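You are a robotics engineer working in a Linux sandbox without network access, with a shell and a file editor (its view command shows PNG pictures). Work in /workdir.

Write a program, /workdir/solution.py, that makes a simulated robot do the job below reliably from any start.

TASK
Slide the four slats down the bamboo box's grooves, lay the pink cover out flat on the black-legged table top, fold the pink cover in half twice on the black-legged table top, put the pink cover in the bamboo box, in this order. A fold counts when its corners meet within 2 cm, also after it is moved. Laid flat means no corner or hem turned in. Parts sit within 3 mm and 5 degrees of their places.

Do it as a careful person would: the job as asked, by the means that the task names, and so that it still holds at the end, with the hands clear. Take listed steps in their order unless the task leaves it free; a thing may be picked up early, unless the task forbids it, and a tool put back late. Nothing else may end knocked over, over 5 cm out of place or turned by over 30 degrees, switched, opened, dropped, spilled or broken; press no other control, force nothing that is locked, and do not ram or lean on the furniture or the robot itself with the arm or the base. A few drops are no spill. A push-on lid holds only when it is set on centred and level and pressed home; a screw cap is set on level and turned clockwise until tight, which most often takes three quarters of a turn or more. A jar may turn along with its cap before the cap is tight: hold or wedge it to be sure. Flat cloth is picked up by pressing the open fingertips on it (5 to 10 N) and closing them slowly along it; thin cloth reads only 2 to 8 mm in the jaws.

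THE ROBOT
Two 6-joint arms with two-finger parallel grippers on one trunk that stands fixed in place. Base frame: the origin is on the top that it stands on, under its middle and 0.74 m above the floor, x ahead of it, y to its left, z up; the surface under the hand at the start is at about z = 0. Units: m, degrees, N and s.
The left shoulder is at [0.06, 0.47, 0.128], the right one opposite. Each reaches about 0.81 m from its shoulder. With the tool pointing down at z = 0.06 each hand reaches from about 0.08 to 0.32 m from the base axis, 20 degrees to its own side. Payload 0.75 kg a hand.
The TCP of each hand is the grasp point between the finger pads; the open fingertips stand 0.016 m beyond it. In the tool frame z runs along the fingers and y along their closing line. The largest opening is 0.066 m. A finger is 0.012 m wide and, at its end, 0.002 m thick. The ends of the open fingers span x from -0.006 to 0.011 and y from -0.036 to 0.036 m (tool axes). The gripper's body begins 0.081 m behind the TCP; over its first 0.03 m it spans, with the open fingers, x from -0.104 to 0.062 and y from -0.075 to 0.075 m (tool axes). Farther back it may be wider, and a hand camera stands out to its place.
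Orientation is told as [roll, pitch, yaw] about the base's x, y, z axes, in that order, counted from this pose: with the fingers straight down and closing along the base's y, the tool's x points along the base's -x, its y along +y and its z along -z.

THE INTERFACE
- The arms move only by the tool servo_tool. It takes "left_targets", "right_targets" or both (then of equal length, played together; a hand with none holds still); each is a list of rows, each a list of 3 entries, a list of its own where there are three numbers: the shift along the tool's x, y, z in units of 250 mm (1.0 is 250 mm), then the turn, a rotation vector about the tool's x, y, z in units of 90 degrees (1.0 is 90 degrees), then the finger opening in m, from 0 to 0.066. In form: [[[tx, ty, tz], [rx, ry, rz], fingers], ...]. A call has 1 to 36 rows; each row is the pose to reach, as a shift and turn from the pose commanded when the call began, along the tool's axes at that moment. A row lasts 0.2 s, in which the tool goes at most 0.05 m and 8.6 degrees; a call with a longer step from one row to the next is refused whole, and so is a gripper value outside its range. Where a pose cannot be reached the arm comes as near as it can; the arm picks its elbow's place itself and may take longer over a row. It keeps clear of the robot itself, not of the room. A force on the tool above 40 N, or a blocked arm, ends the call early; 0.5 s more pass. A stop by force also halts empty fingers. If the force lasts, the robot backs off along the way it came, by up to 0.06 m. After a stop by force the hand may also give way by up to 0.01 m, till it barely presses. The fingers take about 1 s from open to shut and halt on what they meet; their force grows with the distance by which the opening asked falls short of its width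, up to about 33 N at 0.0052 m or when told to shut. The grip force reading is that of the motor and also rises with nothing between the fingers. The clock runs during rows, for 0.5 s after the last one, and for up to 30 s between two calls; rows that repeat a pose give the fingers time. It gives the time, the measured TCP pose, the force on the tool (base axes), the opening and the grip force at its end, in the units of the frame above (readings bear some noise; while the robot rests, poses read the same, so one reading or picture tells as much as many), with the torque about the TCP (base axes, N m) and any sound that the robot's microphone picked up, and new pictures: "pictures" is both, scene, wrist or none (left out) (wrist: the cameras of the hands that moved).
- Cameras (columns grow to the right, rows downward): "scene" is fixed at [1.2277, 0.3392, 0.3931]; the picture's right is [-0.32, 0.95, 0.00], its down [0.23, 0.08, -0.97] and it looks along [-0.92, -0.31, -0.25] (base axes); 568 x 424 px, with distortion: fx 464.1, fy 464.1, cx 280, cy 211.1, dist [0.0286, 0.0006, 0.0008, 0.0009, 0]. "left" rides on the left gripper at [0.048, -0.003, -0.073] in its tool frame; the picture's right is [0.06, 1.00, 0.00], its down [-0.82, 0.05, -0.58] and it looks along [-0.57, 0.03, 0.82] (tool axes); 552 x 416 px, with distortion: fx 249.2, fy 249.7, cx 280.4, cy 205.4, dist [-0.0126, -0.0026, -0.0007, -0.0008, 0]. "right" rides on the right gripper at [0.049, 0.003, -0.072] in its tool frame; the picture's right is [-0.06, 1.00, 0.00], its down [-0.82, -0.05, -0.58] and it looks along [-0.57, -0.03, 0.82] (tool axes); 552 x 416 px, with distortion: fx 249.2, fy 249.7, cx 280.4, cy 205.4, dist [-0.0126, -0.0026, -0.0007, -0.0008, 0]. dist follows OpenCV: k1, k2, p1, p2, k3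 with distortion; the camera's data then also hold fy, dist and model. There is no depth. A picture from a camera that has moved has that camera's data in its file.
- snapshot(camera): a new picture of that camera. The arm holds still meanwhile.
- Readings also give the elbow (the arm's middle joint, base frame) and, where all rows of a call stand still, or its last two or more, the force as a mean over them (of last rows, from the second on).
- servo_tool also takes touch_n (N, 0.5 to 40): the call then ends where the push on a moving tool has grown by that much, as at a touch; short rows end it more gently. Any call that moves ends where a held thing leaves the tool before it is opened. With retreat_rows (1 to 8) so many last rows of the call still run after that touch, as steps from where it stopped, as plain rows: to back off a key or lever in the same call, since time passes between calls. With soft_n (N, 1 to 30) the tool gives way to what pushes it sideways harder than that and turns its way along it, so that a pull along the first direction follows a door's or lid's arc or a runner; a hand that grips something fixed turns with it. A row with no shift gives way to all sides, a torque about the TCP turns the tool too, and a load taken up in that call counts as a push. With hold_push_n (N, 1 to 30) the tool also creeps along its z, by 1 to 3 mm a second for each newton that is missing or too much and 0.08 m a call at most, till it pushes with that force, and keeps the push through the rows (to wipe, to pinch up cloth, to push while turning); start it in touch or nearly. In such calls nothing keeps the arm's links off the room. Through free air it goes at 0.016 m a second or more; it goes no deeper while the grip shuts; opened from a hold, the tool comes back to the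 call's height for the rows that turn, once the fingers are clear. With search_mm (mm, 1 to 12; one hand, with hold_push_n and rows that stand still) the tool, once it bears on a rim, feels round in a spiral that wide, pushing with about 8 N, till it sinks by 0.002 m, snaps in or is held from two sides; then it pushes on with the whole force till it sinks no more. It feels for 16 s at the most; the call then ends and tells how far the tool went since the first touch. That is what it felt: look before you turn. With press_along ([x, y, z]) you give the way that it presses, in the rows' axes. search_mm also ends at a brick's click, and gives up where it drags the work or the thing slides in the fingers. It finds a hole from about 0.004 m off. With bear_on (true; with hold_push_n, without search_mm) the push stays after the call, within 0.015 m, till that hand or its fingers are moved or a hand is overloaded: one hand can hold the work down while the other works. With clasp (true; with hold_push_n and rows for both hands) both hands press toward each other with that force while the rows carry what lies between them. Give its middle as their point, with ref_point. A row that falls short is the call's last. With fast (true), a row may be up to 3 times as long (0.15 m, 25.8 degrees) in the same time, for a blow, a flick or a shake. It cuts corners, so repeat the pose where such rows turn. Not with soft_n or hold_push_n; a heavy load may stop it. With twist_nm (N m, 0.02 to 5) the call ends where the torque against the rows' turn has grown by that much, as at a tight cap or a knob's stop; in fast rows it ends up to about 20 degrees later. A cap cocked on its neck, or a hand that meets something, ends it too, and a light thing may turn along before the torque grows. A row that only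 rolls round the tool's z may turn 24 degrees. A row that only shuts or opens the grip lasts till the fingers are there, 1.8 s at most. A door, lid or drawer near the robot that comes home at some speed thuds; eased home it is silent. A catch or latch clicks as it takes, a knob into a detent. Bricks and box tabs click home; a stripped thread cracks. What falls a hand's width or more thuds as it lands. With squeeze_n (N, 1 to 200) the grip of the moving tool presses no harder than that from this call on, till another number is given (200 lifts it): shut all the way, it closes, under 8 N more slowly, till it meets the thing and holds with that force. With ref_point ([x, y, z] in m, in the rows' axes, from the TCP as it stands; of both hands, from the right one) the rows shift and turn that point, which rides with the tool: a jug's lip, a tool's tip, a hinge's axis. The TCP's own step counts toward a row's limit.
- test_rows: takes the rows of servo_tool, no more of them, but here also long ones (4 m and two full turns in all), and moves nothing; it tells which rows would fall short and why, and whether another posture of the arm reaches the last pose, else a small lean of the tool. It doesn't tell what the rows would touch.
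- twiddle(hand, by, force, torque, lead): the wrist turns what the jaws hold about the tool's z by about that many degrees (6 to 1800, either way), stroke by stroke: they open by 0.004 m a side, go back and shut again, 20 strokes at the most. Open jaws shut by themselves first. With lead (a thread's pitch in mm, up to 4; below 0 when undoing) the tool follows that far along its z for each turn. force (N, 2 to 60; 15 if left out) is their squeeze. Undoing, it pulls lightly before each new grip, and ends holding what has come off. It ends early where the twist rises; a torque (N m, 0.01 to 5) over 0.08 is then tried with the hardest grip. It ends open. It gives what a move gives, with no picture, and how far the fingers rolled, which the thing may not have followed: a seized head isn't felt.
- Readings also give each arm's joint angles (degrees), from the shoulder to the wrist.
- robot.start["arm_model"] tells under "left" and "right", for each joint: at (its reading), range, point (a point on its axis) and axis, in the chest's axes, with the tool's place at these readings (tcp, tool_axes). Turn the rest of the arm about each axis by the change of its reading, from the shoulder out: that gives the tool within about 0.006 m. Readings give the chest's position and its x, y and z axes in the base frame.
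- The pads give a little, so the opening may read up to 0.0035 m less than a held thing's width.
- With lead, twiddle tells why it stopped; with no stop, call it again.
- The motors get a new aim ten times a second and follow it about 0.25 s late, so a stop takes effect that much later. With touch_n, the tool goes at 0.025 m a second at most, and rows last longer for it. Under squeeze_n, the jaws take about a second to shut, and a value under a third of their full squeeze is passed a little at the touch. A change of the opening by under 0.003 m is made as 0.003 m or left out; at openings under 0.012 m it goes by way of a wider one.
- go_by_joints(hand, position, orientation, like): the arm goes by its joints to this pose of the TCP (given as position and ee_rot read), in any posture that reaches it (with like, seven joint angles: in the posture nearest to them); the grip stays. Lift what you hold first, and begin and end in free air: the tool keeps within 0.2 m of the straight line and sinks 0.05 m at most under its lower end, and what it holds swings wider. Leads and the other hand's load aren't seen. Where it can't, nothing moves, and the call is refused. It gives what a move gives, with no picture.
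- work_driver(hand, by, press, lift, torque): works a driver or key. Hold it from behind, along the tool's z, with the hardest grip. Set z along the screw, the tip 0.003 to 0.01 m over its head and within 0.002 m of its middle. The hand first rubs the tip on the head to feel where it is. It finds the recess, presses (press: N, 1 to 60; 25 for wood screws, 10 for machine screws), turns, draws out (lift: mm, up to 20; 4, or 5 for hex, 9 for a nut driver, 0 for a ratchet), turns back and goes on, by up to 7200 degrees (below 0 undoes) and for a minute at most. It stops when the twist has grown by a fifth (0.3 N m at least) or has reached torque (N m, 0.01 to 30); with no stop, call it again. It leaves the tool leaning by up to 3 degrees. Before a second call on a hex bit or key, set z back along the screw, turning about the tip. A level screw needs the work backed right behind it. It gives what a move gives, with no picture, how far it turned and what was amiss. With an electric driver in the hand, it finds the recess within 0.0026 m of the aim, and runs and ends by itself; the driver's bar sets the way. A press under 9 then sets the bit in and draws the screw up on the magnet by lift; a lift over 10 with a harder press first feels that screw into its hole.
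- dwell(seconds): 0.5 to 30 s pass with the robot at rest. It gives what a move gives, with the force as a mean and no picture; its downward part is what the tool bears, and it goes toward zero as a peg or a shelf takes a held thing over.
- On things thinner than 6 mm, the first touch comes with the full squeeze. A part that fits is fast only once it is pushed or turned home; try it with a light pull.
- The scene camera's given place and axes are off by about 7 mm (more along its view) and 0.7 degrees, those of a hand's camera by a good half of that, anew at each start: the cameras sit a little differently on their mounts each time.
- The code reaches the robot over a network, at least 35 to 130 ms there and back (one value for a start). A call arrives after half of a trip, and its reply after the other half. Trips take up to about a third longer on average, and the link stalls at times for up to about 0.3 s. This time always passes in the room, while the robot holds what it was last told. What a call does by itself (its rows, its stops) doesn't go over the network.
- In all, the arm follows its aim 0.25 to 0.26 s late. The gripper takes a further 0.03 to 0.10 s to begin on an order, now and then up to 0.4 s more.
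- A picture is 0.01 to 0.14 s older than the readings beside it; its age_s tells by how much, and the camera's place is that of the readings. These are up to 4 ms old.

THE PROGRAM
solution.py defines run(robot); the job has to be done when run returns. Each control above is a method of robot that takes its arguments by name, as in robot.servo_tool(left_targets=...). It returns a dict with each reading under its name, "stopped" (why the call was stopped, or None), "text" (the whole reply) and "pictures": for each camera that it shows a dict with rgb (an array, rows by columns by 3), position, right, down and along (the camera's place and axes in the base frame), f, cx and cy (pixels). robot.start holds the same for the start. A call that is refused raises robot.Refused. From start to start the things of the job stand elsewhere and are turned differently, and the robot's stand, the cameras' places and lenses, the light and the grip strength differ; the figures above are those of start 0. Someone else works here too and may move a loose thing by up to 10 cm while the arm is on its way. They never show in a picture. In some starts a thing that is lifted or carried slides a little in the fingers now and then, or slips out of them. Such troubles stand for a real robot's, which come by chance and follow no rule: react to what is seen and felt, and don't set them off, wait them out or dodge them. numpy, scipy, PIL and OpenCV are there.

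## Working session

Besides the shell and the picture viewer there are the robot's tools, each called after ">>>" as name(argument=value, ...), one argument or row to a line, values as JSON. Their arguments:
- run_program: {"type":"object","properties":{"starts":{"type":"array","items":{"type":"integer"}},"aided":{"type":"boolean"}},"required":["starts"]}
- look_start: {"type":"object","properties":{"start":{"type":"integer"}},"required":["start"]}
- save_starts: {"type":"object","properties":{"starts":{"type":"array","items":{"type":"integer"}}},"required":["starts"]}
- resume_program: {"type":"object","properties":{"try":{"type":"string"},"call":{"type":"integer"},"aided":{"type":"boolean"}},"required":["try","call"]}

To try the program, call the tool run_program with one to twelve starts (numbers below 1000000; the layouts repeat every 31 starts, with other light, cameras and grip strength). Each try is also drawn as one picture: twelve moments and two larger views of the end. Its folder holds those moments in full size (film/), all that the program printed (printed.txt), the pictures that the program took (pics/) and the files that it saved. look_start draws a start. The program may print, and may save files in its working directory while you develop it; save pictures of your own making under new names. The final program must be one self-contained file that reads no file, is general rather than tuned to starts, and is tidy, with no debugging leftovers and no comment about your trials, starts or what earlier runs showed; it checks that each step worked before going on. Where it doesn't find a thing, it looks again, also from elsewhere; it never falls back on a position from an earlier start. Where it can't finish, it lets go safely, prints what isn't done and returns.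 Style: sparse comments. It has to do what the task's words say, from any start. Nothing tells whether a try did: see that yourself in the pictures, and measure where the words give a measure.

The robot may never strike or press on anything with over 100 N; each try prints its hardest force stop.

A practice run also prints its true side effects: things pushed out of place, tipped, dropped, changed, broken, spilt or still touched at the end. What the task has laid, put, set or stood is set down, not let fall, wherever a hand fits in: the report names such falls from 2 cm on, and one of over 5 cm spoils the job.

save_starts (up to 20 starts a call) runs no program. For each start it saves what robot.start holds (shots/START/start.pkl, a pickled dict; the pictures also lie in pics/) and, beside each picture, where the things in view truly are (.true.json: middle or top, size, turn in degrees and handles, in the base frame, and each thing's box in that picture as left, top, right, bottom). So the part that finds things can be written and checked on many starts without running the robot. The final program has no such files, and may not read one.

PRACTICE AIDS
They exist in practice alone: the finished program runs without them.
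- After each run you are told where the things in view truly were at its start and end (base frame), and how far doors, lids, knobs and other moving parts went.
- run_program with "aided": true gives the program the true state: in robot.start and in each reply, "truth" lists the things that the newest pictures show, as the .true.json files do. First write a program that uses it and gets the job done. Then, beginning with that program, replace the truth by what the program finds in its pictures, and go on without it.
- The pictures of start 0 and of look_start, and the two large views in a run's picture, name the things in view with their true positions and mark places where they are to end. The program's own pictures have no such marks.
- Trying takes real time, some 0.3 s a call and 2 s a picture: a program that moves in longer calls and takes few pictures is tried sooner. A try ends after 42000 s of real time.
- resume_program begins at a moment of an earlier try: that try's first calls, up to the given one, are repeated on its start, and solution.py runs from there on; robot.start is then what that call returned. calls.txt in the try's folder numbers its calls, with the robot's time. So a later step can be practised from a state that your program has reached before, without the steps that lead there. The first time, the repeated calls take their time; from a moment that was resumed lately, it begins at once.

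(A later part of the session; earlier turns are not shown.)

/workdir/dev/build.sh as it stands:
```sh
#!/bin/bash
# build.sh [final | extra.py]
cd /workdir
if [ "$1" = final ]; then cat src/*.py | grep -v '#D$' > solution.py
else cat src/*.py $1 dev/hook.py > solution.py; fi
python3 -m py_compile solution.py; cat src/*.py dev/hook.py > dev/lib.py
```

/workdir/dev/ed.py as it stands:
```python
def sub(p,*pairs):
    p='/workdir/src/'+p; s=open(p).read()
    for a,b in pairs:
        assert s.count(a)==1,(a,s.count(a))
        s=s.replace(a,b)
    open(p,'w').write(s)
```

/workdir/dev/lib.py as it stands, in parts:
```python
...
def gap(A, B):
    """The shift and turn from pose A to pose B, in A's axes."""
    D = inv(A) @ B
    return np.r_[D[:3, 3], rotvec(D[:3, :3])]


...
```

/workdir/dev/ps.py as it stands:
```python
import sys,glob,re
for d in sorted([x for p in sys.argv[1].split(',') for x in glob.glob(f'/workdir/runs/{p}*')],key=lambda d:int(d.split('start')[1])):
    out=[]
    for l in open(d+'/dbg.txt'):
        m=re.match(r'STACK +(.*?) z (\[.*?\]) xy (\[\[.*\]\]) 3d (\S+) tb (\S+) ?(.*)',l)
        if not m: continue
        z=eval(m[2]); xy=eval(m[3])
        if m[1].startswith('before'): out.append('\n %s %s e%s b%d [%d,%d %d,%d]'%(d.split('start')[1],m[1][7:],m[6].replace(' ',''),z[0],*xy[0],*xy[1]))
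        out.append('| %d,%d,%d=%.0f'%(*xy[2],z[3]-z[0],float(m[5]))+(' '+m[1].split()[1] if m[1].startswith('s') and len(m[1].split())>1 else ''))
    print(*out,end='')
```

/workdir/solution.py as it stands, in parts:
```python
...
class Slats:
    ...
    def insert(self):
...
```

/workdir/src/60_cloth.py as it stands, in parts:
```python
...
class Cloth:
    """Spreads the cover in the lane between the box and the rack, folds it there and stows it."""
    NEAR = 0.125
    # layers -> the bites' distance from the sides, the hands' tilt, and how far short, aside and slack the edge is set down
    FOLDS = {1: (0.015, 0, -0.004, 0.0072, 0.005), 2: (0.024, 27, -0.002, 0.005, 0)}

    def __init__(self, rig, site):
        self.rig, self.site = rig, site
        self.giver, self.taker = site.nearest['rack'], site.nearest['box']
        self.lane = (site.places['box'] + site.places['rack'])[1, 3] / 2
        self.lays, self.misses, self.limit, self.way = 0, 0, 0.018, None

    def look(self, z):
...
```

>>> run_program(
  starts=[133,134,135,136,137,138,139,140,141,142,143,144],
  aided=true,
)

```text
start 133: the program ran to its end; ended at 804 s after 402 calls; force stops 0; side effects: none; picture: runs/082_start133/film.png
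truly, at the start (base frame, m): side slat middle [0.268, 0.339, 0.034], turned 24.0 degrees; side slat middle [0.289, 0.293, 0.034], turned 24.0 degrees; side slat middle [0.309, 0.248, 0.034], turned 24.0 degrees; side slat middle [0.33, 0.202, 0.034], turned 24.0 degrees; pink cover middle [0.355, -0.059, 0.021], its own corners [[0.281, 0.054, 0.04], [0.318, -0.106, 0.003], [0.369, -0.193, 0.003], [0.449, 0.079, 0.01]], 32% lying open; black-legged table top top [0.29, -0.05, 0.0], turned -90.0 degrees; bamboo box top [0.305, -0.4, 0.009], turned 0.0 degrees; bamboo box middle [0.305, -0.4, 0.031], turned -90.0 degrees; yellow t-shirt middle [0.594, -0.5, 0.035], its own corners (two of the hem, then the upper outer ends) [[0.513, -0.495, 0.002], [0.589, -0.477, 0.001], [0.61, -0.598, 0.001], [0.533, -0.427, 0.003]], the middle of its top edge [0.686, -0.552, 0.002], 17% lying open; slat insert middle [0.299, 0.271, 0.012], turned -66.0 degrees
truly, at the end (base frame, m): side slat middle [0.31, -0.27, 0.035], turned -178.0 degrees; side slat middle [0.44, -0.39, 0.035], turned -88.0 degrees; side slat middle [0.189, -0.399, 0.035], turned -88.0 degrees; side slat middle [0.319, -0.52, 0.035], turned -178.0 degrees; pink cover middle [0.313, -0.396, 0.021], its own corners [[0.22, -0.487, 0.02], [0.214, -0.482, 0.024], [0.226, -0.484, 0.031], [0.228, -0.48, 0.012]], 26% lying open; black-legged table top top [0.29, -0.05, 0.0], turned -90.0 degrees; bamboo box top [0.314, -0.395, 0.009], turned 2.0 degrees; bamboo box middle [0.314, -0.395, 0.031], turned -88.0 degrees; slat insert middle [0.293, 0.302, 0.012], turned -65.0 degrees; yellow t-shirt middle [0.594, -0.5, 0.035], its own corners (two of the hem, then the upper outer ends) [[0.513, -0.495, 0.002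], [0.589, -0.477, 0.001], [0.61, -0.598, 0.001], [0.533, -0.427, 0.003]], the middle of its top edge [0.686, -0.552, 0.002], 17% lying open

start 134: the program ran to its end; ended at 1308 s after 655 calls; force stops 0; side effects: none; picture: runs/082_start134/film.png
truly, at the start (base frame, m): side slat middle [0.313, 0.337, 0.034], turned 11.0 degrees; side slat middle [0.322, 0.288, 0.034], turned 11.0 degrees; side slat middle [0.331, 0.239, 0.034], turned 11.0 degrees; side slat middle [0.34, 0.19, 0.034], turned 11.0 degrees; pink cover middle [0.355, -0.059, 0.021], its own corners [[0.281, 0.054, 0.04], [0.318, -0.106, 0.003], [0.369, -0.193, 0.003], [0.449, 0.079, 0.01]], 32% lying open; black-legged table top top [0.29, -0.05, 0.0], turned -90.0 degrees; bamboo box top [0.305, -0.4, 0.009], turned 0.0 degrees; bamboo box middle [0.305, -0.4, 0.031], turned -90.0 degrees; yellow t-shirt middle [0.594, -0.5, 0.035], its own corners (two of the hem, then the upper outer ends) [[0.513, -0.495, 0.002], [0.589, -0.477, 0.001], [0.61, -0.598, 0.001], [0.533, -0.427, 0.003]], the middle of its top edge [0.686, -0.552, 0.002], 17% lying open; slat insert middle [0.327, 0.263, 0.012], turned -79.0 degrees
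truly, at the end (base frame, m): side slat middle [0.314, -0.281, 0.035], turned -178.0 degrees; side slat middle [0.193, -0.409, 0.035], turned -88.0 degrees; side slat middle [0.443, -0.401, 0.035], turned -88.0 degrees; side slat middle [0.322, -0.53, 0.035], turned 1.0 degrees; pink cover middle [0.315, -0.405, 0.022], its own corners [[0.227, -0.497, 0.03], [0.223, -0.493, 0.026], [0.219, -0.487, 0.02], [0.225, -0.492, 0.012]], 26% lying open; black-legged table top top [0.29, -0.05, 0.0], turned -90.0 degrees; bamboo box top [0.318, -0.405, 0.009], turned 2.0 degrees; bamboo box middle [0.318, -0.405, 0.031], turned -88.0 degrees; slat insert middle [0.326, 0.298, 0.012], turned -80.0 degrees; yellow t-shirt middle [0.594, -0.5, 0.035], its own corners (two of the hem, then the upper outer ends) [[0.513, -0.495, 0.002], [0.589, -0.477, 0.001], [0.61, -0.598, 0.001], [0.533, -0.427, 0.003]], the middle of its top edge [0.686, -0.552, 0.002], 17% lying open

start 135: the program ran to its end; ended at 1206 s after 556 calls; force stops 0; side effects: none; picture: runs/082_start135/film.png
truly, at the start (base frame, m): side slat middle [0.304, 0.341, 0.034], turned -3.0 degrees; side slat middle [0.302, 0.291, 0.034], turned -3.0 degrees; side slat middle [0.299, 0.241, 0.034], turned -3.0 degrees; side slat middle [0.296, 0.191, 0.034], turned -3.0 degrees; pink cover middle [0.355, -0.059, 0.021], its own corners [[0.281, 0.054, 0.04], [0.318, -0.106, 0.003], [0.369, -0.193, 0.003], [0.449, 0.079, 0.01]], 32% lying open; black-legged table top top [0.29, -0.05, 0.0], turned -90.0 degrees; bamboo box top [0.305, -0.4, 0.009], turned 0.0 degrees; bamboo box middle [0.305, -0.4, 0.031], turned -90.0 degrees; yellow t-shirt middle [0.594, -0.5, 0.035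], its own corners (two of the hem, then the upper outer ends) [[0.513, -0.495, 0.002], [0.589, -0.477, 0.001], [0.61, -0.598, 0.001], [0.533, -0.427, 0.003]], the middle of its top edge [0.686, -0.552, 0.002], 17% lying open; slat insert middle [0.3, 0.266, 0.012], turned -93.0 degrees
truly, at the end (base frame, m): side slat middle [0.317, -0.277, 0.035], turned -178.0 degrees; side slat middle [0.196, -0.406, 0.035], turned -88.0 degrees; side slat middle [0.446, -0.399, 0.035], turned -88.0 degrees; side slat middle [0.325, -0.527, 0.035], turned -178.0 degrees; pink cover middle [0.323, -0.398, 0.021], its own corners [[0.227, -0.485, 0.015], [0.23, -0.49, 0.019], [0.242, -0.49, 0.029], [0.239, -0.482, 0.012]], 26% lying open; black-legged table top top [0.29, -0.05, 0.0], turned -90.0 degrees; bamboo box top [0.321, -0.402, 0.009], turned 2.0 degrees; bamboo box middle [0.321, -0.402, 0.031], turned -88.0 degrees; slat insert middle [0.3, 0.282, 0.012], turned -93.0 degrees; yellow t-shirt middle [0.594, -0.5, 0.035], its own corners (two of the hem, then the upper outer ends) [[0.513, -0.495, 0.002], [0.589, -0.477, 0.001], [0.61, -0.598, 0.001], [0.533, -0.427, 0.003]], the middle of its top edge [0.686, -0.552, 0.002], 17% lying open

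start 136: the program ran to its end; ended at 823 s after 438 calls; force stops 0; side effects: none; picture: runs/082_start136/film.png
truly, at the start (base frame, m): side slat middle [0.354, 0.337, 0.034], turned 8.0 degrees; side slat middle [0.361, 0.288, 0.034], turned 8.0 degrees; side slat middle [0.368, 0.238, 0.034], turned 8.0 degrees; side slat middle [0.375, 0.189, 0.034], turned 8.0 degrees; pink cover middle [0.355, -0.059, 0.021], its own corners [[0.281, 0.054, 0.04], [0.318, -0.106, 0.003], [0.369, -0.193, 0.003], [0.449, 0.079, 0.01]], 32% lying open; black-legged table top top [0.29, -0.05, 0.0], turned -90.0 degrees; bamboo box top [0.305, -0.4, 0.009], turned 0.0 degrees; slat insert middle [0.364, 0.263, 0.012], turned -82.0 degrees; bamboo box middle [0.305, -0.4, 0.031], turned -90.0 degrees; yellow t-shirt middle [0.594, -0.5, 0.035], its own corners (two of the hem, then the upper outer ends) [[0.513, -0.495, 0.002], [0.589, -0.477, 0.001], [0.61, -0.598, 0.001], [0.533, -0.427, 0.003]], the middle of its top edge [0.686, -0.552, 0.002], 17% lying open
truly, at the end (base frame, m): side slat middle [0.312, -0.276, 0.035], turned -179.0 degrees; side slat middle [0.188, -0.403, 0.035], turned -89.0 degrees; side slat middle [0.439, -0.399, 0.035], turned -89.0 degrees; side slat middle [0.316, -0.526, 0.035], turned -179.0 degrees; pink cover middle [0.316, -0.409, 0.021], its own corners [[0.218, -0.498, 0.02], [0.216, -0.488, 0.024], [0.224, -0.498, 0.031], [0.235, -0.498, 0.013]], 26% lying open; black-legged table top top [0.29, -0.05, 0.0], turned -90.0 degrees; bamboo box top [0.313, -0.401, 0.009], turned 1.0 degrees; bamboo box middle [0.313, -0.401, 0.031], turned -89.0 degrees; slat insert middle [0.364, 0.287, 0.012], turned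 -82.0 degrees; yellow t-shirt middle [0.594, -0.5, 0.035], its own corners (two of the hem, then the upper outer ends) [[0.513, -0.495, 0.002], [0.589, -0.477, 0.001], [0.61, -0.598, 0.001], [0.533, -0.427, 0.003]], the middle of its top edge [0.686, -0.552, 0.002], 17% lying open

start 137: the program ran to its end; ended at 664 s after 355 calls; force stops 0; side effects: none; picture: runs/082_start137/film.png
truly, at the start (base frame, m): side slat middle [0.368, 0.353, 0.034], turned -1.0 degrees; side slat middle [0.367, 0.303, 0.034], turned -1.0 degrees; side slat middle [0.367, 0.253, 0.034], turned -1.0 degrees; side slat middle [0.366, 0.203, 0.034], turned -1.0 degrees; pink cover middle [0.355, -0.059, 0.021], its own corners [[0.281, 0.054, 0.04], [0.318, -0.106, 0.003], [0.369, -0.193, 0.003], [0.449, 0.079, 0.01]], 32% lying open; bamboo box top [0.305, -0.4, 0.009], turned 0.0 degrees; bamboo box middle [0.305, -0.4, 0.031], turned -90.0 degrees; yellow t-shirt middle [0.594, -0.5, 0.035], its own corners (two of the hem, then the upper outer ends) [[0.513, -0.495, 0.002], [0.589, -0.477, 0.001], [0.61, -0.598, 0.001], [0.533, -0.427, 0.003]], the middle of its top edge [0.686, -0.552, 0.002], 17% lying open; slat insert middle [0.367, 0.278, 0.012], turned -91.0 degrees
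truly, at the end (base frame, m): side slat middle [0.315, -0.272, 0.035], turned -179.0 degrees; side slat middle [0.442, -0.396, 0.035], turned -89.0 degrees; side slat middle [0.193, -0.399, 0.035], turned -89.0 degrees; side slat middle [0.32, -0.522, 0.035], turned -179.0 degrees; pink cover middle [0.319, -0.396, 0.022], its own corners [[0.238, -0.483, 0.012], [0.237, -0.487, 0.028], [0.225, -0.481, 0.019], [0.231, -0.487, 0.017]], 26% lying open; black-legged table top top [0.29, -0.05, 0.0], turned -90.0 degrees; bamboo box top [0.318, -0.397, 0.009], turned 1.0 degrees; bamboo box middle [0.318, -0.397, 0.031], turned -89.0 degrees; slat insert middle [0.367, 0.278, 0.012], turned -91.0 degrees; yellow t-shirt middle [0.594, -0.5, 0.035], its own corners (two of the hem, then the upper outer ends) [[0.513, -0.495, 0.002], [0.589, -0.477, 0.001], [0.61, -0.598, 0.001], [0.533, -0.427, 0.003]], the middle of its top edge [0.686, -0.552, 0.002], 17% lying open

start 138: the program ran to its end; ended at 771 s after 397 calls; force stops 0; side effects: none; picture: runs/082_start138/film.png
truly, at the start (base frame, m): side slat middle [0.272, 0.335, 0.034], turned 15.0 degrees; side slat middle [0.285, 0.287, 0.034], turned 15.0 degrees; side slat middle [0.297, 0.239, 0.034], turned 15.0 degrees; side slat middle [0.31, 0.19, 0.034], turned 15.0 degrees; pink cover middle [0.355, -0.059, 0.021], its own corners [[0.281, 0.054, 0.04], [0.318, -0.106, 0.003], [0.369, -0.193, 0.003], [0.449, 0.079, 0.01]], 32% lying open; black-legged table top top [0.29, -0.05, 0.0], turned -90.0 degrees; bamboo box top [0.305, -0.4, 0.009], turned 0.0 degrees; slat insert middle [0.291, 0.263, 0.012], turned -75.0 degrees; bamboo box middle [0.305, -0.4, 0.031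], turned -90.0 degrees; yellow t-shirt middle [0.594, -0.5, 0.035], its own corners (two of the hem, then the upper outer ends) [[0.513, -0.495, 0.002], [0.589, -0.477, 0.001], [0.61, -0.598, 0.001], [0.533, -0.427, 0.003]], the middle of its top edge [0.686, -0.552, 0.002], 17% lying open
truly, at the end (base frame, m): side slat middle [0.317, -0.278, 0.035], turned -180.0 degrees; side slat middle [0.193, -0.403, 0.035], turned -90.0 degrees; side slat middle [0.443, -0.403, 0.035], turned -90.0 degrees; side slat middle [0.319, -0.527, 0.035], turned -180.0 degrees; pink cover middle [0.317, -0.402, 0.023], its own corners [[0.235, -0.49, 0.012], [0.234, -0.491, 0.03], [0.221, -0.488, 0.02], [0.227, -0.494, 0.019]], 25% lying open; black-legged table top top [0.29, -0.05, 0.0], turned -90.0 degrees; bamboo box top [0.318, -0.402, 0.009], turned 0.0 degrees; bamboo box middle [0.318, -0.402, 0.031], turned -90.0 degrees; slat insert middle [0.289, 0.295, 0.012], turned -76.0 degrees; yellow t-shirt middle [0.594, -0.5, 0.035], its own corners (two of the hem, then the upper outer ends) [[0.513, -0.495, 0.002], [0.589, -0.477, 0.001], [0.61, -0.598, 0.001], [0.533, -0.427, 0.003]], the middle of its top edge [0.686, -0.552, 0.002], 17% lying open

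start 139: the program ran to its end; ended at 740 s after 365 calls; force stops 0; side effects: none; picture: runs/082_start139/film.png
truly, at the start (base frame, m): side slat middle [0.342, 0.339, 0.034], turned -29.0 degrees; side slat middle [0.318, 0.295, 0.034], turned -29.0 degrees; side slat middle [0.294, 0.251, 0.034], turned -29.0 degrees; side slat middle [0.27, 0.207, 0.034], turned -29.0 degrees; pink cover middle [0.355, -0.059, 0.021], its own corners [[0.281, 0.054, 0.04], [0.318, -0.106, 0.003], [0.369, -0.193, 0.003], [0.449, 0.079, 0.01]], 32% lying open; bamboo box top [0.305, -0.4, 0.009], turned 0.0 degrees; slat insert middle [0.306, 0.273, 0.012], turned -119.0 degrees; bamboo box middle [0.305, -0.4, 0.031], turned -90.0 degrees; yellow t-shirt middle [0.594, -0.5, 0.035], its own corners (two of the hem, then the upper outer ends) [[0.513, -0.495, 0.002], [0.589, -0.477, 0.001], [0.61, -0.598, 0.001], [0.533, -0.427, 0.003]], the middle of its top edge [0.686, -0.552, 0.002], 17% lying open
truly, at the end (base frame, m): side slat middle [0.316, -0.274, 0.035], turned 180.0 degrees; side slat middle [0.191, -0.398, 0.035], turned -90.0 degrees; side slat middle [0.442, -0.398, 0.035], turned -90.0 degrees; side slat middle [0.317, -0.523, 0.035], turned 180.0 degrees; pink cover middle [0.315, -0.398, 0.022], its own corners [[0.229, -0.483, 0.012], [0.229, -0.488, 0.03], [0.217, -0.483, 0.023], [0.22, -0.482, 0.018]], 25% lying open; black-legged table top top [0.29, -0.05, 0.0], turned -90.0 degrees; bamboo box top [0.317, -0.398, 0.009], turned 0.0 degrees; bamboo box middle [0.317, -0.398, 0.031], turned -90.0 degrees; slat insert middle [0.312, 0.303, 0.012], turned -120.0 degrees; yellow t-shirt middle [0.594, -0.5, 0.035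], its own corners (two of the hem, then the upper outer ends) [[0.513, -0.495, 0.002], [0.589, -0.477, 0.001], [0.61, -0.598, 0.001], [0.533, -0.427, 0.003]], the middle of its top edge [0.686, -0.552, 0.002], 17% lying open

start 140: the program ran to its end; ended at 995 s after 452 calls; force stops 0; side effects: none; picture: runs/082_start140/film.png
truly, at the start (base frame, m): side slat middle [0.27, 0.353, 0.034], turned 3.0 degrees; side slat middle [0.273, 0.303, 0.034], turned 3.0 degrees; side slat middle [0.276, 0.253, 0.034], turned 3.0 degrees; side slat middle [0.278, 0.203, 0.034], turned 3.0 degrees; pink cover middle [0.355, -0.059, 0.021], its own corners [[0.281, 0.054, 0.04], [0.318, -0.106, 0.003], [0.369, -0.193, 0.003], [0.449, 0.079, 0.01]], 32% lying open; bamboo box top [0.305, -0.4, 0.009], turned 0.0 degrees; bamboo box middle [0.305, -0.4, 0.031], turned -90.0 degrees; yellow t-shirt middle [0.594, -0.5, 0.035], its own corners (two of the hem, then the upper outer ends) [[0.513, -0.495, 0.002], [0.589, -0.477, 0.001], [0.61, -0.598, 0.001], [0.533, -0.427, 0.003]], the middle of its top edge [0.686, -0.552, 0.002], 17% lying open; slat insert middle [0.274, 0.278, 0.012], turned -87.0 degrees
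truly, at the end (base frame, m): side slat middle [0.31, -0.275, 0.035], turned -178.0 degrees; side slat middle [0.189, -0.404, 0.035], turned -88.0 degrees; side slat middle [0.439, -0.396, 0.035], turned -88.0 degrees; side slat middle [0.319, -0.525, 0.035], turned -178.0 degrees; pink cover middle [0.305, -0.399, 0.022], its own corners [[0.217, -0.485, 0.017], [0.223, -0.495, 0.019], [0.225, -0.496, 0.029], [0.224, -0.484, 0.012]], 25% lying open; black-legged table top top [0.29, -0.05, 0.0], turned -90.0 degrees; bamboo box top [0.314, -0.4, 0.009], turned 2.0 degrees; bamboo box middle [0.314, -0.4, 0.031], turned -88.0 degrees; slat insert middle [0.274, 0.279, 0.012], turned -87.0 degrees; yellow t-shirt middle [0.594, -0.5, 0.035], its own corners (two of the hem, then the upper outer ends) [[0.513, -0.495, 0.002], [0.589, -0.477, 0.001], [0.61, -0.598, 0.001], [0.533, -0.427, 0.003]], the middle of its top edge [0.686, -0.552, 0.002], 17% lying open

start 141: the program ran to its end; ended at 686 s after 349 calls; force stops 0; side effects: none; picture: runs/082_start141/film.png
truly, at the start (base frame, m): side slat middle [0.383, 0.348, 0.034], turned -5.0 degrees; side slat middle [0.379, 0.299, 0.034], turned -5.0 degrees; side slat middle [0.374, 0.249, 0.034], turned -5.0 degrees; side slat middle [0.37, 0.199, 0.034], turned -5.0 degrees; pink cover middle [0.355, -0.059, 0.021], its own corners [[0.281, 0.054, 0.04], [0.318, -0.106, 0.003], [0.369, -0.193, 0.003], [0.449, 0.079, 0.01]], 32% lying open; black-legged table top top [0.29, -0.05, 0.0], turned -90.0 degrees; bamboo box top [0.305, -0.4, 0.009], turned 0.0 degrees; slat insert middle [0.376, 0.274, 0.012], turned -95.0 degrees; bamboo box middle [0.305, -0.4, 0.031], turned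 -90.0 degrees; yellow t-shirt middle [0.594, -0.5, 0.035], its own corners (two of the hem, then the upper outer ends) [[0.513, -0.495, 0.002], [0.589, -0.477, 0.001], [0.61, -0.598, 0.001], [0.533, -0.427, 0.003]], the middle of its top edge [0.686, -0.552, 0.002], 17% lying open
truly, at the end (base frame, m): side slat middle [0.31, -0.274, 0.035], turned -178.0 degrees; side slat middle [0.189, -0.404, 0.035], turned -88.0 degrees; side slat middle [0.439, -0.395, 0.035], turned -88.0 degrees; side slat middle [0.319, -0.524, 0.035], turned -178.0 degrees; pink cover middle [0.313, -0.402, 0.022], its own corners [[0.231, -0.492, 0.012], [0.236, -0.499, 0.03], [0.222, -0.492, 0.023], [0.224, -0.494, 0.017]], 25% lying open; black-legged table top top [0.29, -0.05, 0.0], turned -90.0 degrees; bamboo box top [0.314, -0.399, 0.009], turned 2.0 degrees; bamboo box middle [0.314, -0.399, 0.031], turned -88.0 degrees; slat insert middle [0.376, 0.289, 0.012], turned -95.0 degrees; yellow t-shirt middle [0.594, -0.5, 0.035], its own corners (two of the hem, then the upper outer ends) [[0.513, -0.495, 0.002], [0.589, -0.477, 0.001], [0.61, -0.598, 0.001], [0.533, -0.427, 0.003]], the middle of its top edge [0.686, -0.552, 0.002], 17% lying open

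start 142: the program ran to its end; ended at 714 s after 360 calls; force stops 0; side effects: none; picture: runs/082_start142/film.png
truly, at the start (base frame, m): side slat middle [0.298, 0.335, 0.034], turned 4.0 degrees; side slat middle [0.301, 0.285, 0.034], turned 4.0 degrees; side slat middle [0.304, 0.235, 0.034], turned 4.0 degrees; side slat middle [0.308, 0.185, 0.034], turned 4.0 degrees; pink cover middle [0.355, -0.059, 0.021], its own corners [[0.281, 0.054, 0.04], [0.318, -0.106, 0.003], [0.369, -0.193, 0.003], [0.449, 0.079, 0.01]], 32% lying open; bamboo box top [0.305, -0.4, 0.009], turned 0.0 degrees; slat insert middle [0.303, 0.26, 0.012], turned -86.0 degrees; bamboo box middle [0.305, -0.4, 0.031], turned -90.0 degrees; yellow t-shirt middle [0.594, -0.5, 0.035], its own corners (two of the hem, then the upper outer ends) [[0.513, -0.495, 0.002], [0.589, -0.477, 0.001], [0.61, -0.598, 0.001], [0.533, -0.427, 0.003]], the middle of its top edge [0.686, -0.552, 0.002], 17% lying open
truly, at the end (base frame, m): side slat middle [0.322, -0.275, 0.035], turned -179.0 degrees; side slat middle [0.198, -0.403, 0.035], turned -89.0 degrees; side slat middle [0.449, -0.399, 0.035], turned -89.0 degrees; side slat middle [0.326, -0.526, 0.035], turned -179.0 degrees; pink cover middle [0.327, -0.399, 0.022], its own corners [[0.237, -0.481, 0.012], [0.241, -0.483, 0.03], [0.226, -0.481, 0.02], [0.232, -0.488, 0.019]], 26% lying open; black-legged table top top [0.29, -0.05, 0.0], turned -90.0 degrees; bamboo box top [0.323, -0.401, 0.009], turned 1.0 degrees; bamboo box middle [0.323, -0.401, 0.031], turned -89.0 degrees; slat insert middle [0.302, 0.279, 0.012], turned -86.0 degrees; yellow t-shirt middle [0.594, -0.5, 0.035], its own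 corners (two of the hem, then the upper outer ends) [[0.513, -0.495, 0.002], [0.589, -0.477, 0.001], [0.61, -0.598, 0.001], [0.533, -0.427, 0.003]], the middle of its top edge [0.686, -0.552, 0.002], 17% lying open

start 143: the program ran to its end; ended at 1109 s after 551 calls; force stops 0; side effects: none; picture: runs/082_start143/film.png
truly, at the start (base frame, m): side slat middle [0.295, 0.35, 0.034], turned -8.0 degrees; side slat middle [0.288, 0.301, 0.034], turned -8.0 degrees; side slat middle [0.281, 0.251, 0.034], turned -8.0 degrees; side slat middle [0.274, 0.202, 0.034], turned -8.0 degrees; pink cover middle [0.355, -0.059, 0.021], its own corners [[0.281, 0.054, 0.04], [0.318, -0.106, 0.003], [0.369, -0.193, 0.003], [0.449, 0.079, 0.01]], 32% lying open; bamboo box top [0.305, -0.4, 0.009], turned 0.0 degrees; bamboo box middle [0.305, -0.4, 0.031], turned -90.0 degrees; slat insert middle [0.285, 0.276, 0.012], turned -98.0 degrees; yellow t-shirt middle [0.594, -0.5, 0.035], its own corners (two of the hem, then the upper outer ends) [[0.513, -0.495, 0.002], [0.589, -0.477, 0.001], [0.61, -0.598, 0.001], [0.533, -0.427, 0.003]], the middle of its top edge [0.686, -0.552, 0.002], 17% lying open
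truly, at the end (base frame, m): side slat middle [0.32, -0.276, 0.035], turned -179.0 degrees; side slat middle [0.448, -0.398, 0.035], turned -89.0 degrees; side slat middle [0.198, -0.404, 0.035], turned -89.0 degrees; side slat middle [0.327, -0.526, 0.035], turned -179.0 degrees; pink cover middle [0.323, -0.396, 0.023], its own corners [[0.236, -0.486, 0.03], [0.228, -0.484, 0.023], [0.232, -0.488, 0.018], [0.24, -0.476, 0.012]], 25% lying open; black-legged table top top [0.29, -0.05, 0.0], turned -90.0 degrees; bamboo box top [0.323, -0.401, 0.009], turned 1.0 degrees; bamboo box middle [0.323, -0.401, 0.031], turned -89.0 degrees; slat insert middle [0.285, 0.293, 0.012], turned -98.0 degrees; yellow t-shirt middle [0.594, -0.5, 0.035], its own corners (two of the hem, then the upper outer ends) [[0.513, -0.495, 0.002], [0.589, -0.477, 0.001], [0.61, -0.598, 0.001], [0.533, -0.427, 0.003]], the middle of its top edge [0.686, -0.552, 0.002], 17% lying open

start 144: the program ran to its end; ended at 627 s after 323 calls; force stops 0; side effects: none; picture: runs/082_start144/film.png
truly, at the start (base frame, m): side slat middle [0.305, 0.356, 0.034], turned 5.0 degrees; side slat middle [0.31, 0.307, 0.034], turned 5.0 degrees; side slat middle [0.314, 0.257, 0.034], turned 5.0 degrees; side slat middle [0.319, 0.207, 0.034], turned 5.0 degrees; pink cover middle [0.355, -0.059, 0.021], its own corners [[0.281, 0.054, 0.04], [0.318, -0.106, 0.003], [0.369, -0.193, 0.003], [0.449, 0.079, 0.01]], 32% lying open; bamboo box top [0.305, -0.4, 0.009], turned 0.0 degrees; slat insert middle [0.312, 0.282, 0.012], turned -85.0 degrees; bamboo box middle [0.305, -0.4, 0.031], turned -90.0 degrees; yellow t-shirt middle [0.594, -0.5, 0.035], its own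 corners (two of the hem, then the upper outer ends) [[0.513, -0.495, 0.002], [0.589, -0.477, 0.001], [0.61, -0.598, 0.001], [0.533, -0.427, 0.003]], the middle of its top edge [0.686, -0.552, 0.002], 17% lying open
truly, at the end (base frame, m): side slat middle [0.316, -0.273, 0.035], turned -179.0 degrees; side slat middle [0.194, -0.4, 0.035], turned -89.0 degrees; side slat middle [0.444, -0.395, 0.035], turned -89.0 degrees; side slat middle [0.322, -0.523, 0.035], turned -179.0 degrees; pink cover middle [0.314, -0.398, 0.022], its own corners [[0.232, -0.484, 0.012], [0.236, -0.495, 0.029], [0.225, -0.489, 0.022], [0.224, -0.487, 0.017]], 25% lying open; black-legged table top top [0.29, -0.05, 0.0], turned -90.0 degrees; bamboo box top [0.319, -0.398, 0.009], turned 1.0 degrees; bamboo box middle [0.319, -0.398, 0.031], turned -89.0 degrees; slat insert middle [0.312, 0.282, 0.012], turned -85.0 degrees; yellow t-shirt middle [0.594, -0.5, 0.035], its own corners (two of the hem, then the upper outer ends) [[0.513, -0.495, 0.002], [0.589, -0.477, 0.001], [0.61, -0.598, 0.001], [0.533, -0.427, 0.003]], the middle of its top edge [0.686, -0.552, 0.002], 17% lying open
```

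```bash
cd /workdir; python3 dev/ps.py 082; echo; python3 dev/fs.py 082
```

```text
 133 18 e[1.0,2.6] b4 [-2,-2 -7,2] | 4,2,21=22 | 3,2,18=18 | 2,1,18=18 | 2,1,17=17 
 133 26 e[1.1,1.0] b12 [-8,-8 -12,-2] | 0,-2,20=20 | -1,-4,19=19 | -1,-4,19=19 | -2,-4,19=20
 134 18 e[2.3,-4.5] b5 [-4,0 -10,11] | 3,6,21=22 | 3,5,18=19 | 3,5,17=18 | 2,3,15=15 
 134 26 e[0.1,-4.0] b15 [-9,4 -14,19] | 0,13,17=21 | 0,12,18=22 | 0,11,17=20 | 0,11,17=20 
 134 18 e[1.5,-4.3] b3 [-2,6 -1,0] | 5,-1,23=24 | 5,-2,21=22 | 5,-2,20=21 | 4,-3,20=21 
 134 26 e[-1.6,-3.7] b12 [-4,6 -3,-1] | 4,-4,19=20 | 4,-4,19=20 | 4,-5,19=20 | 2,-5,18=19
 135 18 e[4.2,-3.5] b3 [-3,5 -7,1] | 8,4,17=19 | 7,3,17=19 | 7,2,17=18 | 4,2,15=16 
 135 26 e[6.8,-2.1] b12 [-12,-1 -10,-5] | 3,-5,17=18 | 3,-5,17=18 | 3,-7,17=19 | 3,-8,17=19
 136 18 e[-5.4,3.2] b4 [-4,-2 -11,6] | 0,0,24=24 | -1,1,18=18 | -2,-1,18=18 | -1,-2,18=18 
 136 26 e[-10.3,1.5] b13 [-17,0 -19,10] | -10,1,18=21 | -10,2,18=21 | -11,1,18=21 | -11,0,18=21
 137 18 e[-2.7,1.3] b3 [1,-1 -12,3] | 3,4,25=26 | 3,4,23=24 | 1,2,19=19 | 1,2,19=19 
 137 26 e[0.6,2.1] b12 [-8,-4 -14,0] | 1,-2,19=19 | 1,-2,18=18 | 0,-3,17=17 | -1,-4,16=16
 138 18 e[-0.0,0.1] b3 [-3,-2 -16,4] | -2,8,27=28 | -2,8,21=23 | -3,7,20=21 | -5,5,19=20 
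 138 26 e[1.1,1.6] b12 [-8,-4 -14,1] | -1,2,19=19 | -1,1,19=19 | 0,0,19=19 | -1,-1,18=18
 139 18 e[-3.0,-2.2] b4 [-5,0 -9,3] | -1,0,21=21 | -1,0,19=19 | 0,1,18=18 | -2,0,17=17 
 139 26 e[-6.6,-2.1] b12 [-10,1 -12,2] | 0,-3,19=19 | 0,-3,19=19 | 0,-3,18=18 | 0,-5,18=19
 140 18 e[3.5,-0.3] b4 [2,7 1,-1] | 7,3,23=24 | 7,3,18=20 | 6,2,17=18 | 5,1,18=19 
 140 26 e[0.9,0.7] b12 [-7,-1 -2,-12] | 1,-13,18=22 | 1,-12,17=21 | 2,-12,17=21 | 1,-12,17=21
 141 18 e[-5.6,-2.4] b3 [-3,0 -10,3] | 5,0,24=24 | 4,-1,19=19 | 4,-2,17=18 | 4,-3,17=18 
 141 26 e[-5.9,0.6] b12 [-8,-1 -10,0] | 5,-4,20=21 | 6,-6,19=21 | 5,-7,18=20
 142 18 e[-0.6,-1.9] b3 [-1,-4 -9,1] | 4,5,24=25 | 3,5,20=21 | 4,4,19=20 | 3,4,18=19 
 142 26 e[-7.3,-6.3] b12 [-5,-6 -10,1] | 4,1,19=19 | 4,0,18=18 | 4,-1,18=18 | 4,-2,18=18
 143 18 e[-2.4,-2.3] b4 [-2,0 -6,2] | 1,5,20=21 | 2,5,18=19 | 1,5,18=19 | 1,3,19=19 
 143 26 e[1.7,-1.5] b12 [-9,-11 -11,-9] | -3,-9,20=22 | -4,-9,18=20 | -4,-10,18=21 | -4,-10,18=21
 144 18 e[-3.4,-6.1] b4 [-5,1 -3,2] | 9,0,24=26 | 7,-1,18=19 | 7,-2,17=18 | 6,-4,16=18 
 144 26 e[-4.7,-3.7] b12 [-8,-3 -7,-5] | 4,-10,18=21 | 4,-11,17=21
082_133  LL | 1: L2,3 R-7,9 ~-1,4 1,5 ~3.5 ~11.1 | 2: -2,-2 -7,2 4,2 [11] ~3,8 7,4 ~14.0 ~14.3 | e: -8,-8 -12,-2 0,-2 [12] ~15.2 ~12.4 
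082_134 SLIP  L | 1: L-1,6 R5,10 ~-4,7 7,6 ~0.8 ~9.1 | 2: -4,0 -10,11 3,6 [15] ~-1,10 4,3 ~15.7 ~16.2 | e: -9,4 -14,19 0,13 [24] ~18.4 ~18.7
082_134  ffLLLL | 1: L10,8 R-8,16 ~5,9 4,12 ~12.8 ~18.7
082_134  L | 1: L7,-1 R-3,10 ~5,1 1,10 ~4.7 ~10.3 | 2: -2,6 -1,0 5,-1 [10] ~0,7 6,-8 ~6.8 ~7.7 | e: -4,6 -3,-1 4,-4 [13] ~10.9 ~15.0 
082_135  L | 1: L2,6 R-3,9 ~0,5 -1,4 ~1.9 ~12.2 | 2: -5,1 -14,4 5,4 [19] ~-1,6 9,1 ~19.0
082_135  ffLfffLLLL | 1: L5,4 R-5,14 ~5,5 1,8 ~7.1 ~16.2 | 2: -3,5 -7,1 8,4 [15] ~2,9 11,3 ~13.5 ~14.3 | e: -12,-1 -10,-5 3,-5 [16] ~14.1 ~11.4 
082_136  LL | 1: L3,3 R2,10 ~0,6 4,9 ~0.0 ~8.9 | 2: -4,-2 -11,6 0,0 [13] ~-2,5 5,0 ~13.3 ~13.9 | e: -17,0 -19,10 -10,1 [21] ~50.5 ~13.5 
082_137  L | 1: L-1,1 R-2,11 ~-2,1 -6,8 ~0.5 ~11.8 | 2: 1,-1 -12,3 3,4 [15] ~4,8 3,7 ~17.5 ~16.8 | e: -8,-4 -14,0 1,-2 [15] ~17.2 ~14.1 
082_138  L | 1: L-1,4 R-8,9 ~-2,4 -7,9 ~1.8 ~13.0 | 2: -3,-2 -16,4 -2,8 [16] ~0,6 6,8 ~16.8 ~17.0 | e: -8,-4 -14,1 -1,2 [14] ~16.9 ~15.7 
082_139  L | 1: L2,6 R-4,14 ~2,7 1,9 ~2.5 ~14.9 | 2: -5,0 -9,3 -1,0 [9] ~0,8 5,1 ~10.8 ~10.8 | e: -10,1 -12,2 0,-3 [13] ~15.2 ~14.6 
082_140  L | 1: L1,4 R-8,9 ~1,3 -8,8 ~1.3 ~13.4 | 2: -3,-1 -12,8 2,15 [17] ~6,9 4,12 ~18.4
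082_140  fffLL | 1: L5,-2 R-6,14 ~13,-1 -2,11 ~8.0 ~17.2 | 2: 2,7 1,-1 7,3 [8] ~9,7 5,-3 ~9.5 ~10.6 | e: -7,-1 -2,-12 1,-13 [14] ~14.8 ~17.1 
082_141  L | 1: L2,4 R-3,16 ~0,3 2,10 ~2.0 ~14.7 | 2: -3,0 -10,3 5,0 [15] ~-2,5 7,-2 ~15.8 ~15.1 | e: -8,-1 -10,0 5,-4 [16] ~16.2 ~15.5 
082_142 SLIP   | 1: L-1,4 R-7,6 ~-3,3 -4,6 ~1.0 ~10.5 | 2: -1,-4 -9,1 4,5 [14] ~6,6 8,9 ~15.8 ~16.4 | e: -5,-6 -10,1 4,1 [14] ~17.9 ~17.9 
082_143  L | 1: L-1,9 R-18,15 ~1,5 -14,9 ~0.9 ~24.4
082_143 SLIP  fLfLfLLL | 1: L4,1 R-8,13 ~3,3 -3,10 ~6.0 ~15.5 | 2: -2,0 -6,2 1,5 [8] ~7,8 7,4 ~10.0 ~9.1 | e: -9,-11 -11,-9 -3,-9 [14] ~10.1 ~8.0 
082_144  L | 1: L0,7 R2,9 ~0,6 1,7 ~1.5 ~9.6 | 2: -5,1 -3,2 9,0 [14] ~0,6 10,-2 ~14.9 ~15.1 | e: -8,-3 -7,-5 4,-10 [14] ~12.7 ~1.1 
1  17 med [ 1.9  4.  -5.  10.4] sd [3.1 2.9 4.9 3.1]
end  13 med [ -8.   -1.  -11.    0.    1.   -3.   14.2] sd [3.2 4.6 4.4 6.9 3.8 6.  3.4]
est1 17 med [0.3 4.4 0.6 8.7] sd [4.  2.4 5.3 2.2]
est2 15 med [0.3 6.7 6.2 2.9] sd [3.8 1.5 2.2 5.1]
fold2  15 med [-3.  0. -9.  3.  4.  4. 14.] sd [2.  3.1 4.6 3.  3.1 4.  3.4]
t 15 med [ -3.   1. -10.  -3.] sd [2.  2.7 2.5 4. ]
```

```bash
cd /workdir && python3 -c "
import cv2,glob,numpy as np
rows=[]
for s in (136,144,134):
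    fs=sorted(glob.glob('runs/082_start%d/d_*gap.png'%s)); fs=fs[2:6] if s==134 else fs[-4:]
    rows.append(np.hstack([cv2.resize(cv2.imread(f),None,fx=1.3,fy=1.3) for f in fs]))
cv2.imwrite('/tmp/m.png',np.vstack(rows))"; grep "^GAP" runs/082_start136/dbg.txt runs/082_start144/dbg.txt; grep -n "SLIPPED\|^FLAT\|^LAID" runs/082_start142/dbg.txt
```

```text
runs/082_start136/dbg.txt:GAP 0.0 []
runs/082_start136/dbg.txt:GAP 8.9 [-2.2, -8.7]
runs/082_start136/dbg.txt:GAP 13.3 [-12.4, 5.0, -3.8, -3.6]
runs/082_start136/dbg.txt:GAP 13.9 [-12.6, 5.8, -3.4, -4.3]
runs/082_start136/dbg.txt:GAP 50.5 [-10.4, 9.3, -7.5, -1.2, 37.6, -6.4]
runs/082_start136/dbg.txt:GAP 13.5 [-7.5, 11.3, -5.2, 1.4]
runs/082_start144/dbg.txt:GAP 1.5 [-0.7, -1.3]
runs/082_start144/dbg.txt:GAP 9.6 [-1.8, -9.5]
runs/082_start144/dbg.txt:GAP 14.9 [-13.9, 5.3]
runs/082_start144/dbg.txt:GAP 15.1 [-13.6, 6.7]
runs/082_start144/dbg.txt:GAP 12.7 [-10.8, 5.9, 0.4, -0.2]
runs/082_start144/dbg.txt:GAP 1.1 [1.0, 0.5]
418:FLAT [245.4, 175.7, 200.6, 226.9] 0.316 [49.7] [17.6] 86 27 [19.4]
433:SLIPPED None [0.004, 0.0]
444:FLAT [372.4, 381.3, 369.5, 374.9] 1.001 [6.5] [3.3] 0 0 [-1.8]
```

View /tmp/m.png

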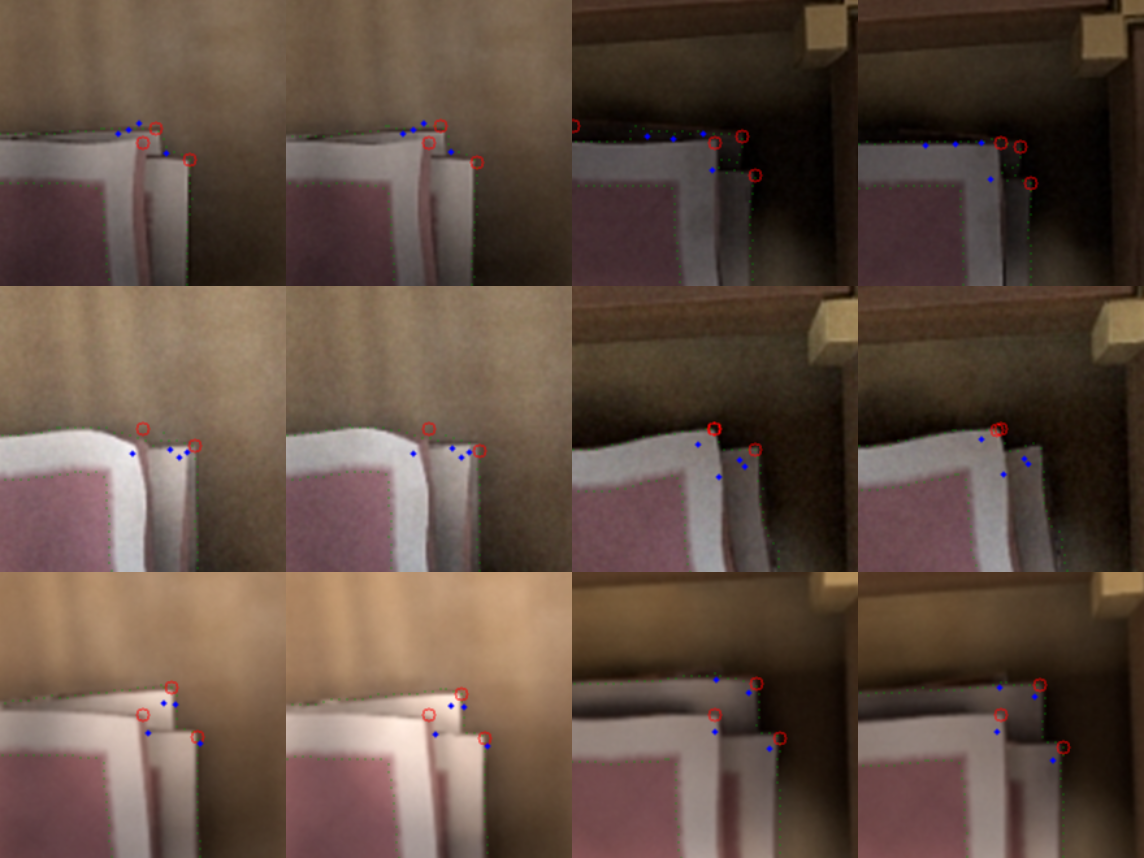

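```bash
cd /workdir && python3 - <<'E'
import sys; sys.path.insert(0,'dev')
from ed import sub
sub('60_cloth.py',('2: (0.024, 27, -0.002, 0.005, 0)','2: (0.024, 27, -0.0005, 0.0065, 0)'))
E
dev/build.sh final && python3 dev/lint.py; grep -n "stack(\|log(\|peek(\|seen(\|keep(\|show(\|truth\|open(\|imwrite" solution.py; grep -n "def inspect" -A27 solution.py; cp -r src old/src_ctx13b; cp solution.py old/final_v3.py
```

```text
unused top ['run']
undefined top x
undefined top y
undefined top z
unused attrs set()
long lines []
146:        return T, np.vstack([np.cross(axes, T[:3, 3] - points).T, axes.T])
319:    u, _, vt = np.linalg.svd(np.column_stack([picture['right'], picture['down'], picture['along']]))
363:        return np.stack([self.K[0, 0] * (x * g + 2 * p1 * x * y + p2 * (r2 + 2 * x * x)) + self.K[0, 2],
403:        self.P = np.vstack([self.P, a + np.outer(np.arange(1, n + 1) / (n + 1), b - a)])
404:        self.D = np.vstack([self.D, np.tile(unit(b - a), (n, 1))])
499:                J = np.column_stack([((view.pixels(carry(self.T @ nudge(1e-4 * e), P)) - uv) * normal).sum(1) / 1e-4
544:    smooth = np.log(cv2.GaussianBlur(view.image, (0, 0), 0.6) + 20)
573:    smooth = np.log(cv2.GaussianBlur(view.image, (0, 0), 1.0) + 20)
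750:    R, G, B = np.log(cv2.GaussianBlur(view.image, (0, 0), 0.8) + 4).transpose(2, 0, 1)
781:        blobs = np.vstack(blobs + [np.zeros((1, 3))])
788:            guesses = np.vstack([guesses, np.repeat(guesses, 15, 0) + scatter])
832:    def keep(self, arm):
892:            self.keep(holder)
918:        self.keep(giver)
994:        self.keep(arm)
1069:        self.keep(self.taker)
1151:        self.keep(arm)
1215:    colour = np.log(view.image + 8)
1223:    return np.dstack([blue, pale]).astype(np.float32)
1255:    corners = np.vstack([top, P[sharp & (np.linalg.norm(P - top, axis=1) < np.where(bends(P, 12) > 45, 0.05, 0.028))]])
1264:        self.z, cells = z, np.dstack([*np.indices(self.SIZE), np.zeros(self.SIZE)])
1297:        return np.column_stack([np.interp(np.arange(0, s[-1], self.STEP), s, p) for p in P.T])
921:    def inspect(self, spot):
922-        """Looks closely from several sides for a fallen slat near this spot; gives its pose or None."""
923-        rig, site, views = self.rig, self.site, []
924-        arm = min(rig.arms, key=lambda a: np.linalg.norm(a.shoulder - spot))
925-        rig.move({a: a.rest for a in rig.arms}, grip=OPEN)
926-        for yaw, pitch, roll in ((-90, -15, 0), (0, -5, -10), (-20, 25, -15), (70, 0, 0), (0, 20, 25), (-50, -25, 0)):
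927-            T = vantage(flat(spot) + 0.03 * UP, yaw * arm.side, pitch, 0.3, roll * arm.side)
928-            if arm.margin(T) > 5 and len(views) < 4:
929-                rig.move({arm: T}, hold=2)
930-                views.append(rig.look(arm))
931-        rig.move({arm: arm.rest})
932-        if len(views) > 1:
933-            stray, self.cover = Stray(views, site), Cover(views, 0.012)
934-            if np.sort(stray.support)[-2] > 0.45 and stray.support.mean() > 0.3:
935-                return stray.T
936-
937-    def find_stray(self, spot):
938-        """Looks for a slat where it fell, then all over the table."""
939-        rig, views = self.rig, []
940-        slat = self.inspect(spot)
941-        for x, y, yaw, pitch in ((0.33, 0.3, 0, 10), (0.3, 0.05, -90, -15), (0.48, 0.25, 0, 0),
942-                                 (0.3, 0.48, 0, 10), (0.22, 0.25, 60, 10)):
943-            if slat is None:
944-                rig.move({a: vantage((x, y * a.side, 0), yaw * a.side, pitch, 0.38) for a in rig.arms}, hold=2)
945-                views += [rig.look(a) for a in rig.arms]
946-                stray = Stray(views, self.site)
947-                if stray.support.max() > 0.5:
948-                    spot = stray.T[:3, 3]
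--
1557:    def inspect(self, cover, watched):
1558-        """Each hand's camera looks straight down on one corner of the folded cover."""
1559-        c = cover.corners()
1560-        self.rig.move({a: vantage(c[watched[a]] + cover.z * UP, -90 * a.side, 22, 0.18) if a in watched else a.rest
1561-                       for a in self.rig.arms}, grip=OPEN, hold=2)
1562-        return [layer_corners(self.rig.look(a), cover.outward(k), cover.z) for a, k in watched.items()]
1563-
1564-    def corners_meet(self, cover, watched):
1565-        return all(np.linalg.norm(P[:, None] - P, axis=2).max() < self.limit for P in self.inspect(cover, watched))
1566-
1567-    def pat(self, cover, k):
1568-        """Presses the curled top corner down onto the others with the slanting back of a finger."""
1569-        rig, arm, out = self.rig, self.taker, cover.outward(k)
1570-        tip = self.inspect(cover, {arm: k})[0][0] - STACK * UP
1571-        for spot in tip + np.outer((0.012, 0.009, 0.006), out):
1572-            if not POST_IN - 0.01 < np.abs(carry(inv(self.site.places['box']), spot)[:2]).max() < BOX_HALF + 0.02:
1573-                high, low = (reaching(arm, spot + z * UP, heading(out) - 90, -15 * out) for z in (0.055, 0.002))
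1574-                rig.move({arm: [shift(z=0.03) @ high, high]}, grip=0.0)
1575-                rig.settle({arm: high}, 0.0015, tries=3)
1576-                rig.move({arm: [low, low, low, high]}, step=0.006)
1577-        rig.move({arm: shift(z=0.05) @ arm.goal})
1578-
1579-    def is_folded(self, cover, before, folds):
1580-        """Whether the top layer is whole, and its near corners lie on those that were on top before."""
1581-        misses, share = (cover.face() - before.face())[:2], cover.top.sum() * cover.CELL ** 2 * 2 ** folds / SIDE ** 2
1582-        return (share > 0.7 and cover.area * 2 ** folds < 1.2 * SIDE ** 2 and np.linalg.norm(misses, axis=1).max() < self.limit
1583-                and self.corners_meet(cover, {a: k for k, a in enumerate(self.rig.arms) if k >= folds - 1}))
1584-
```

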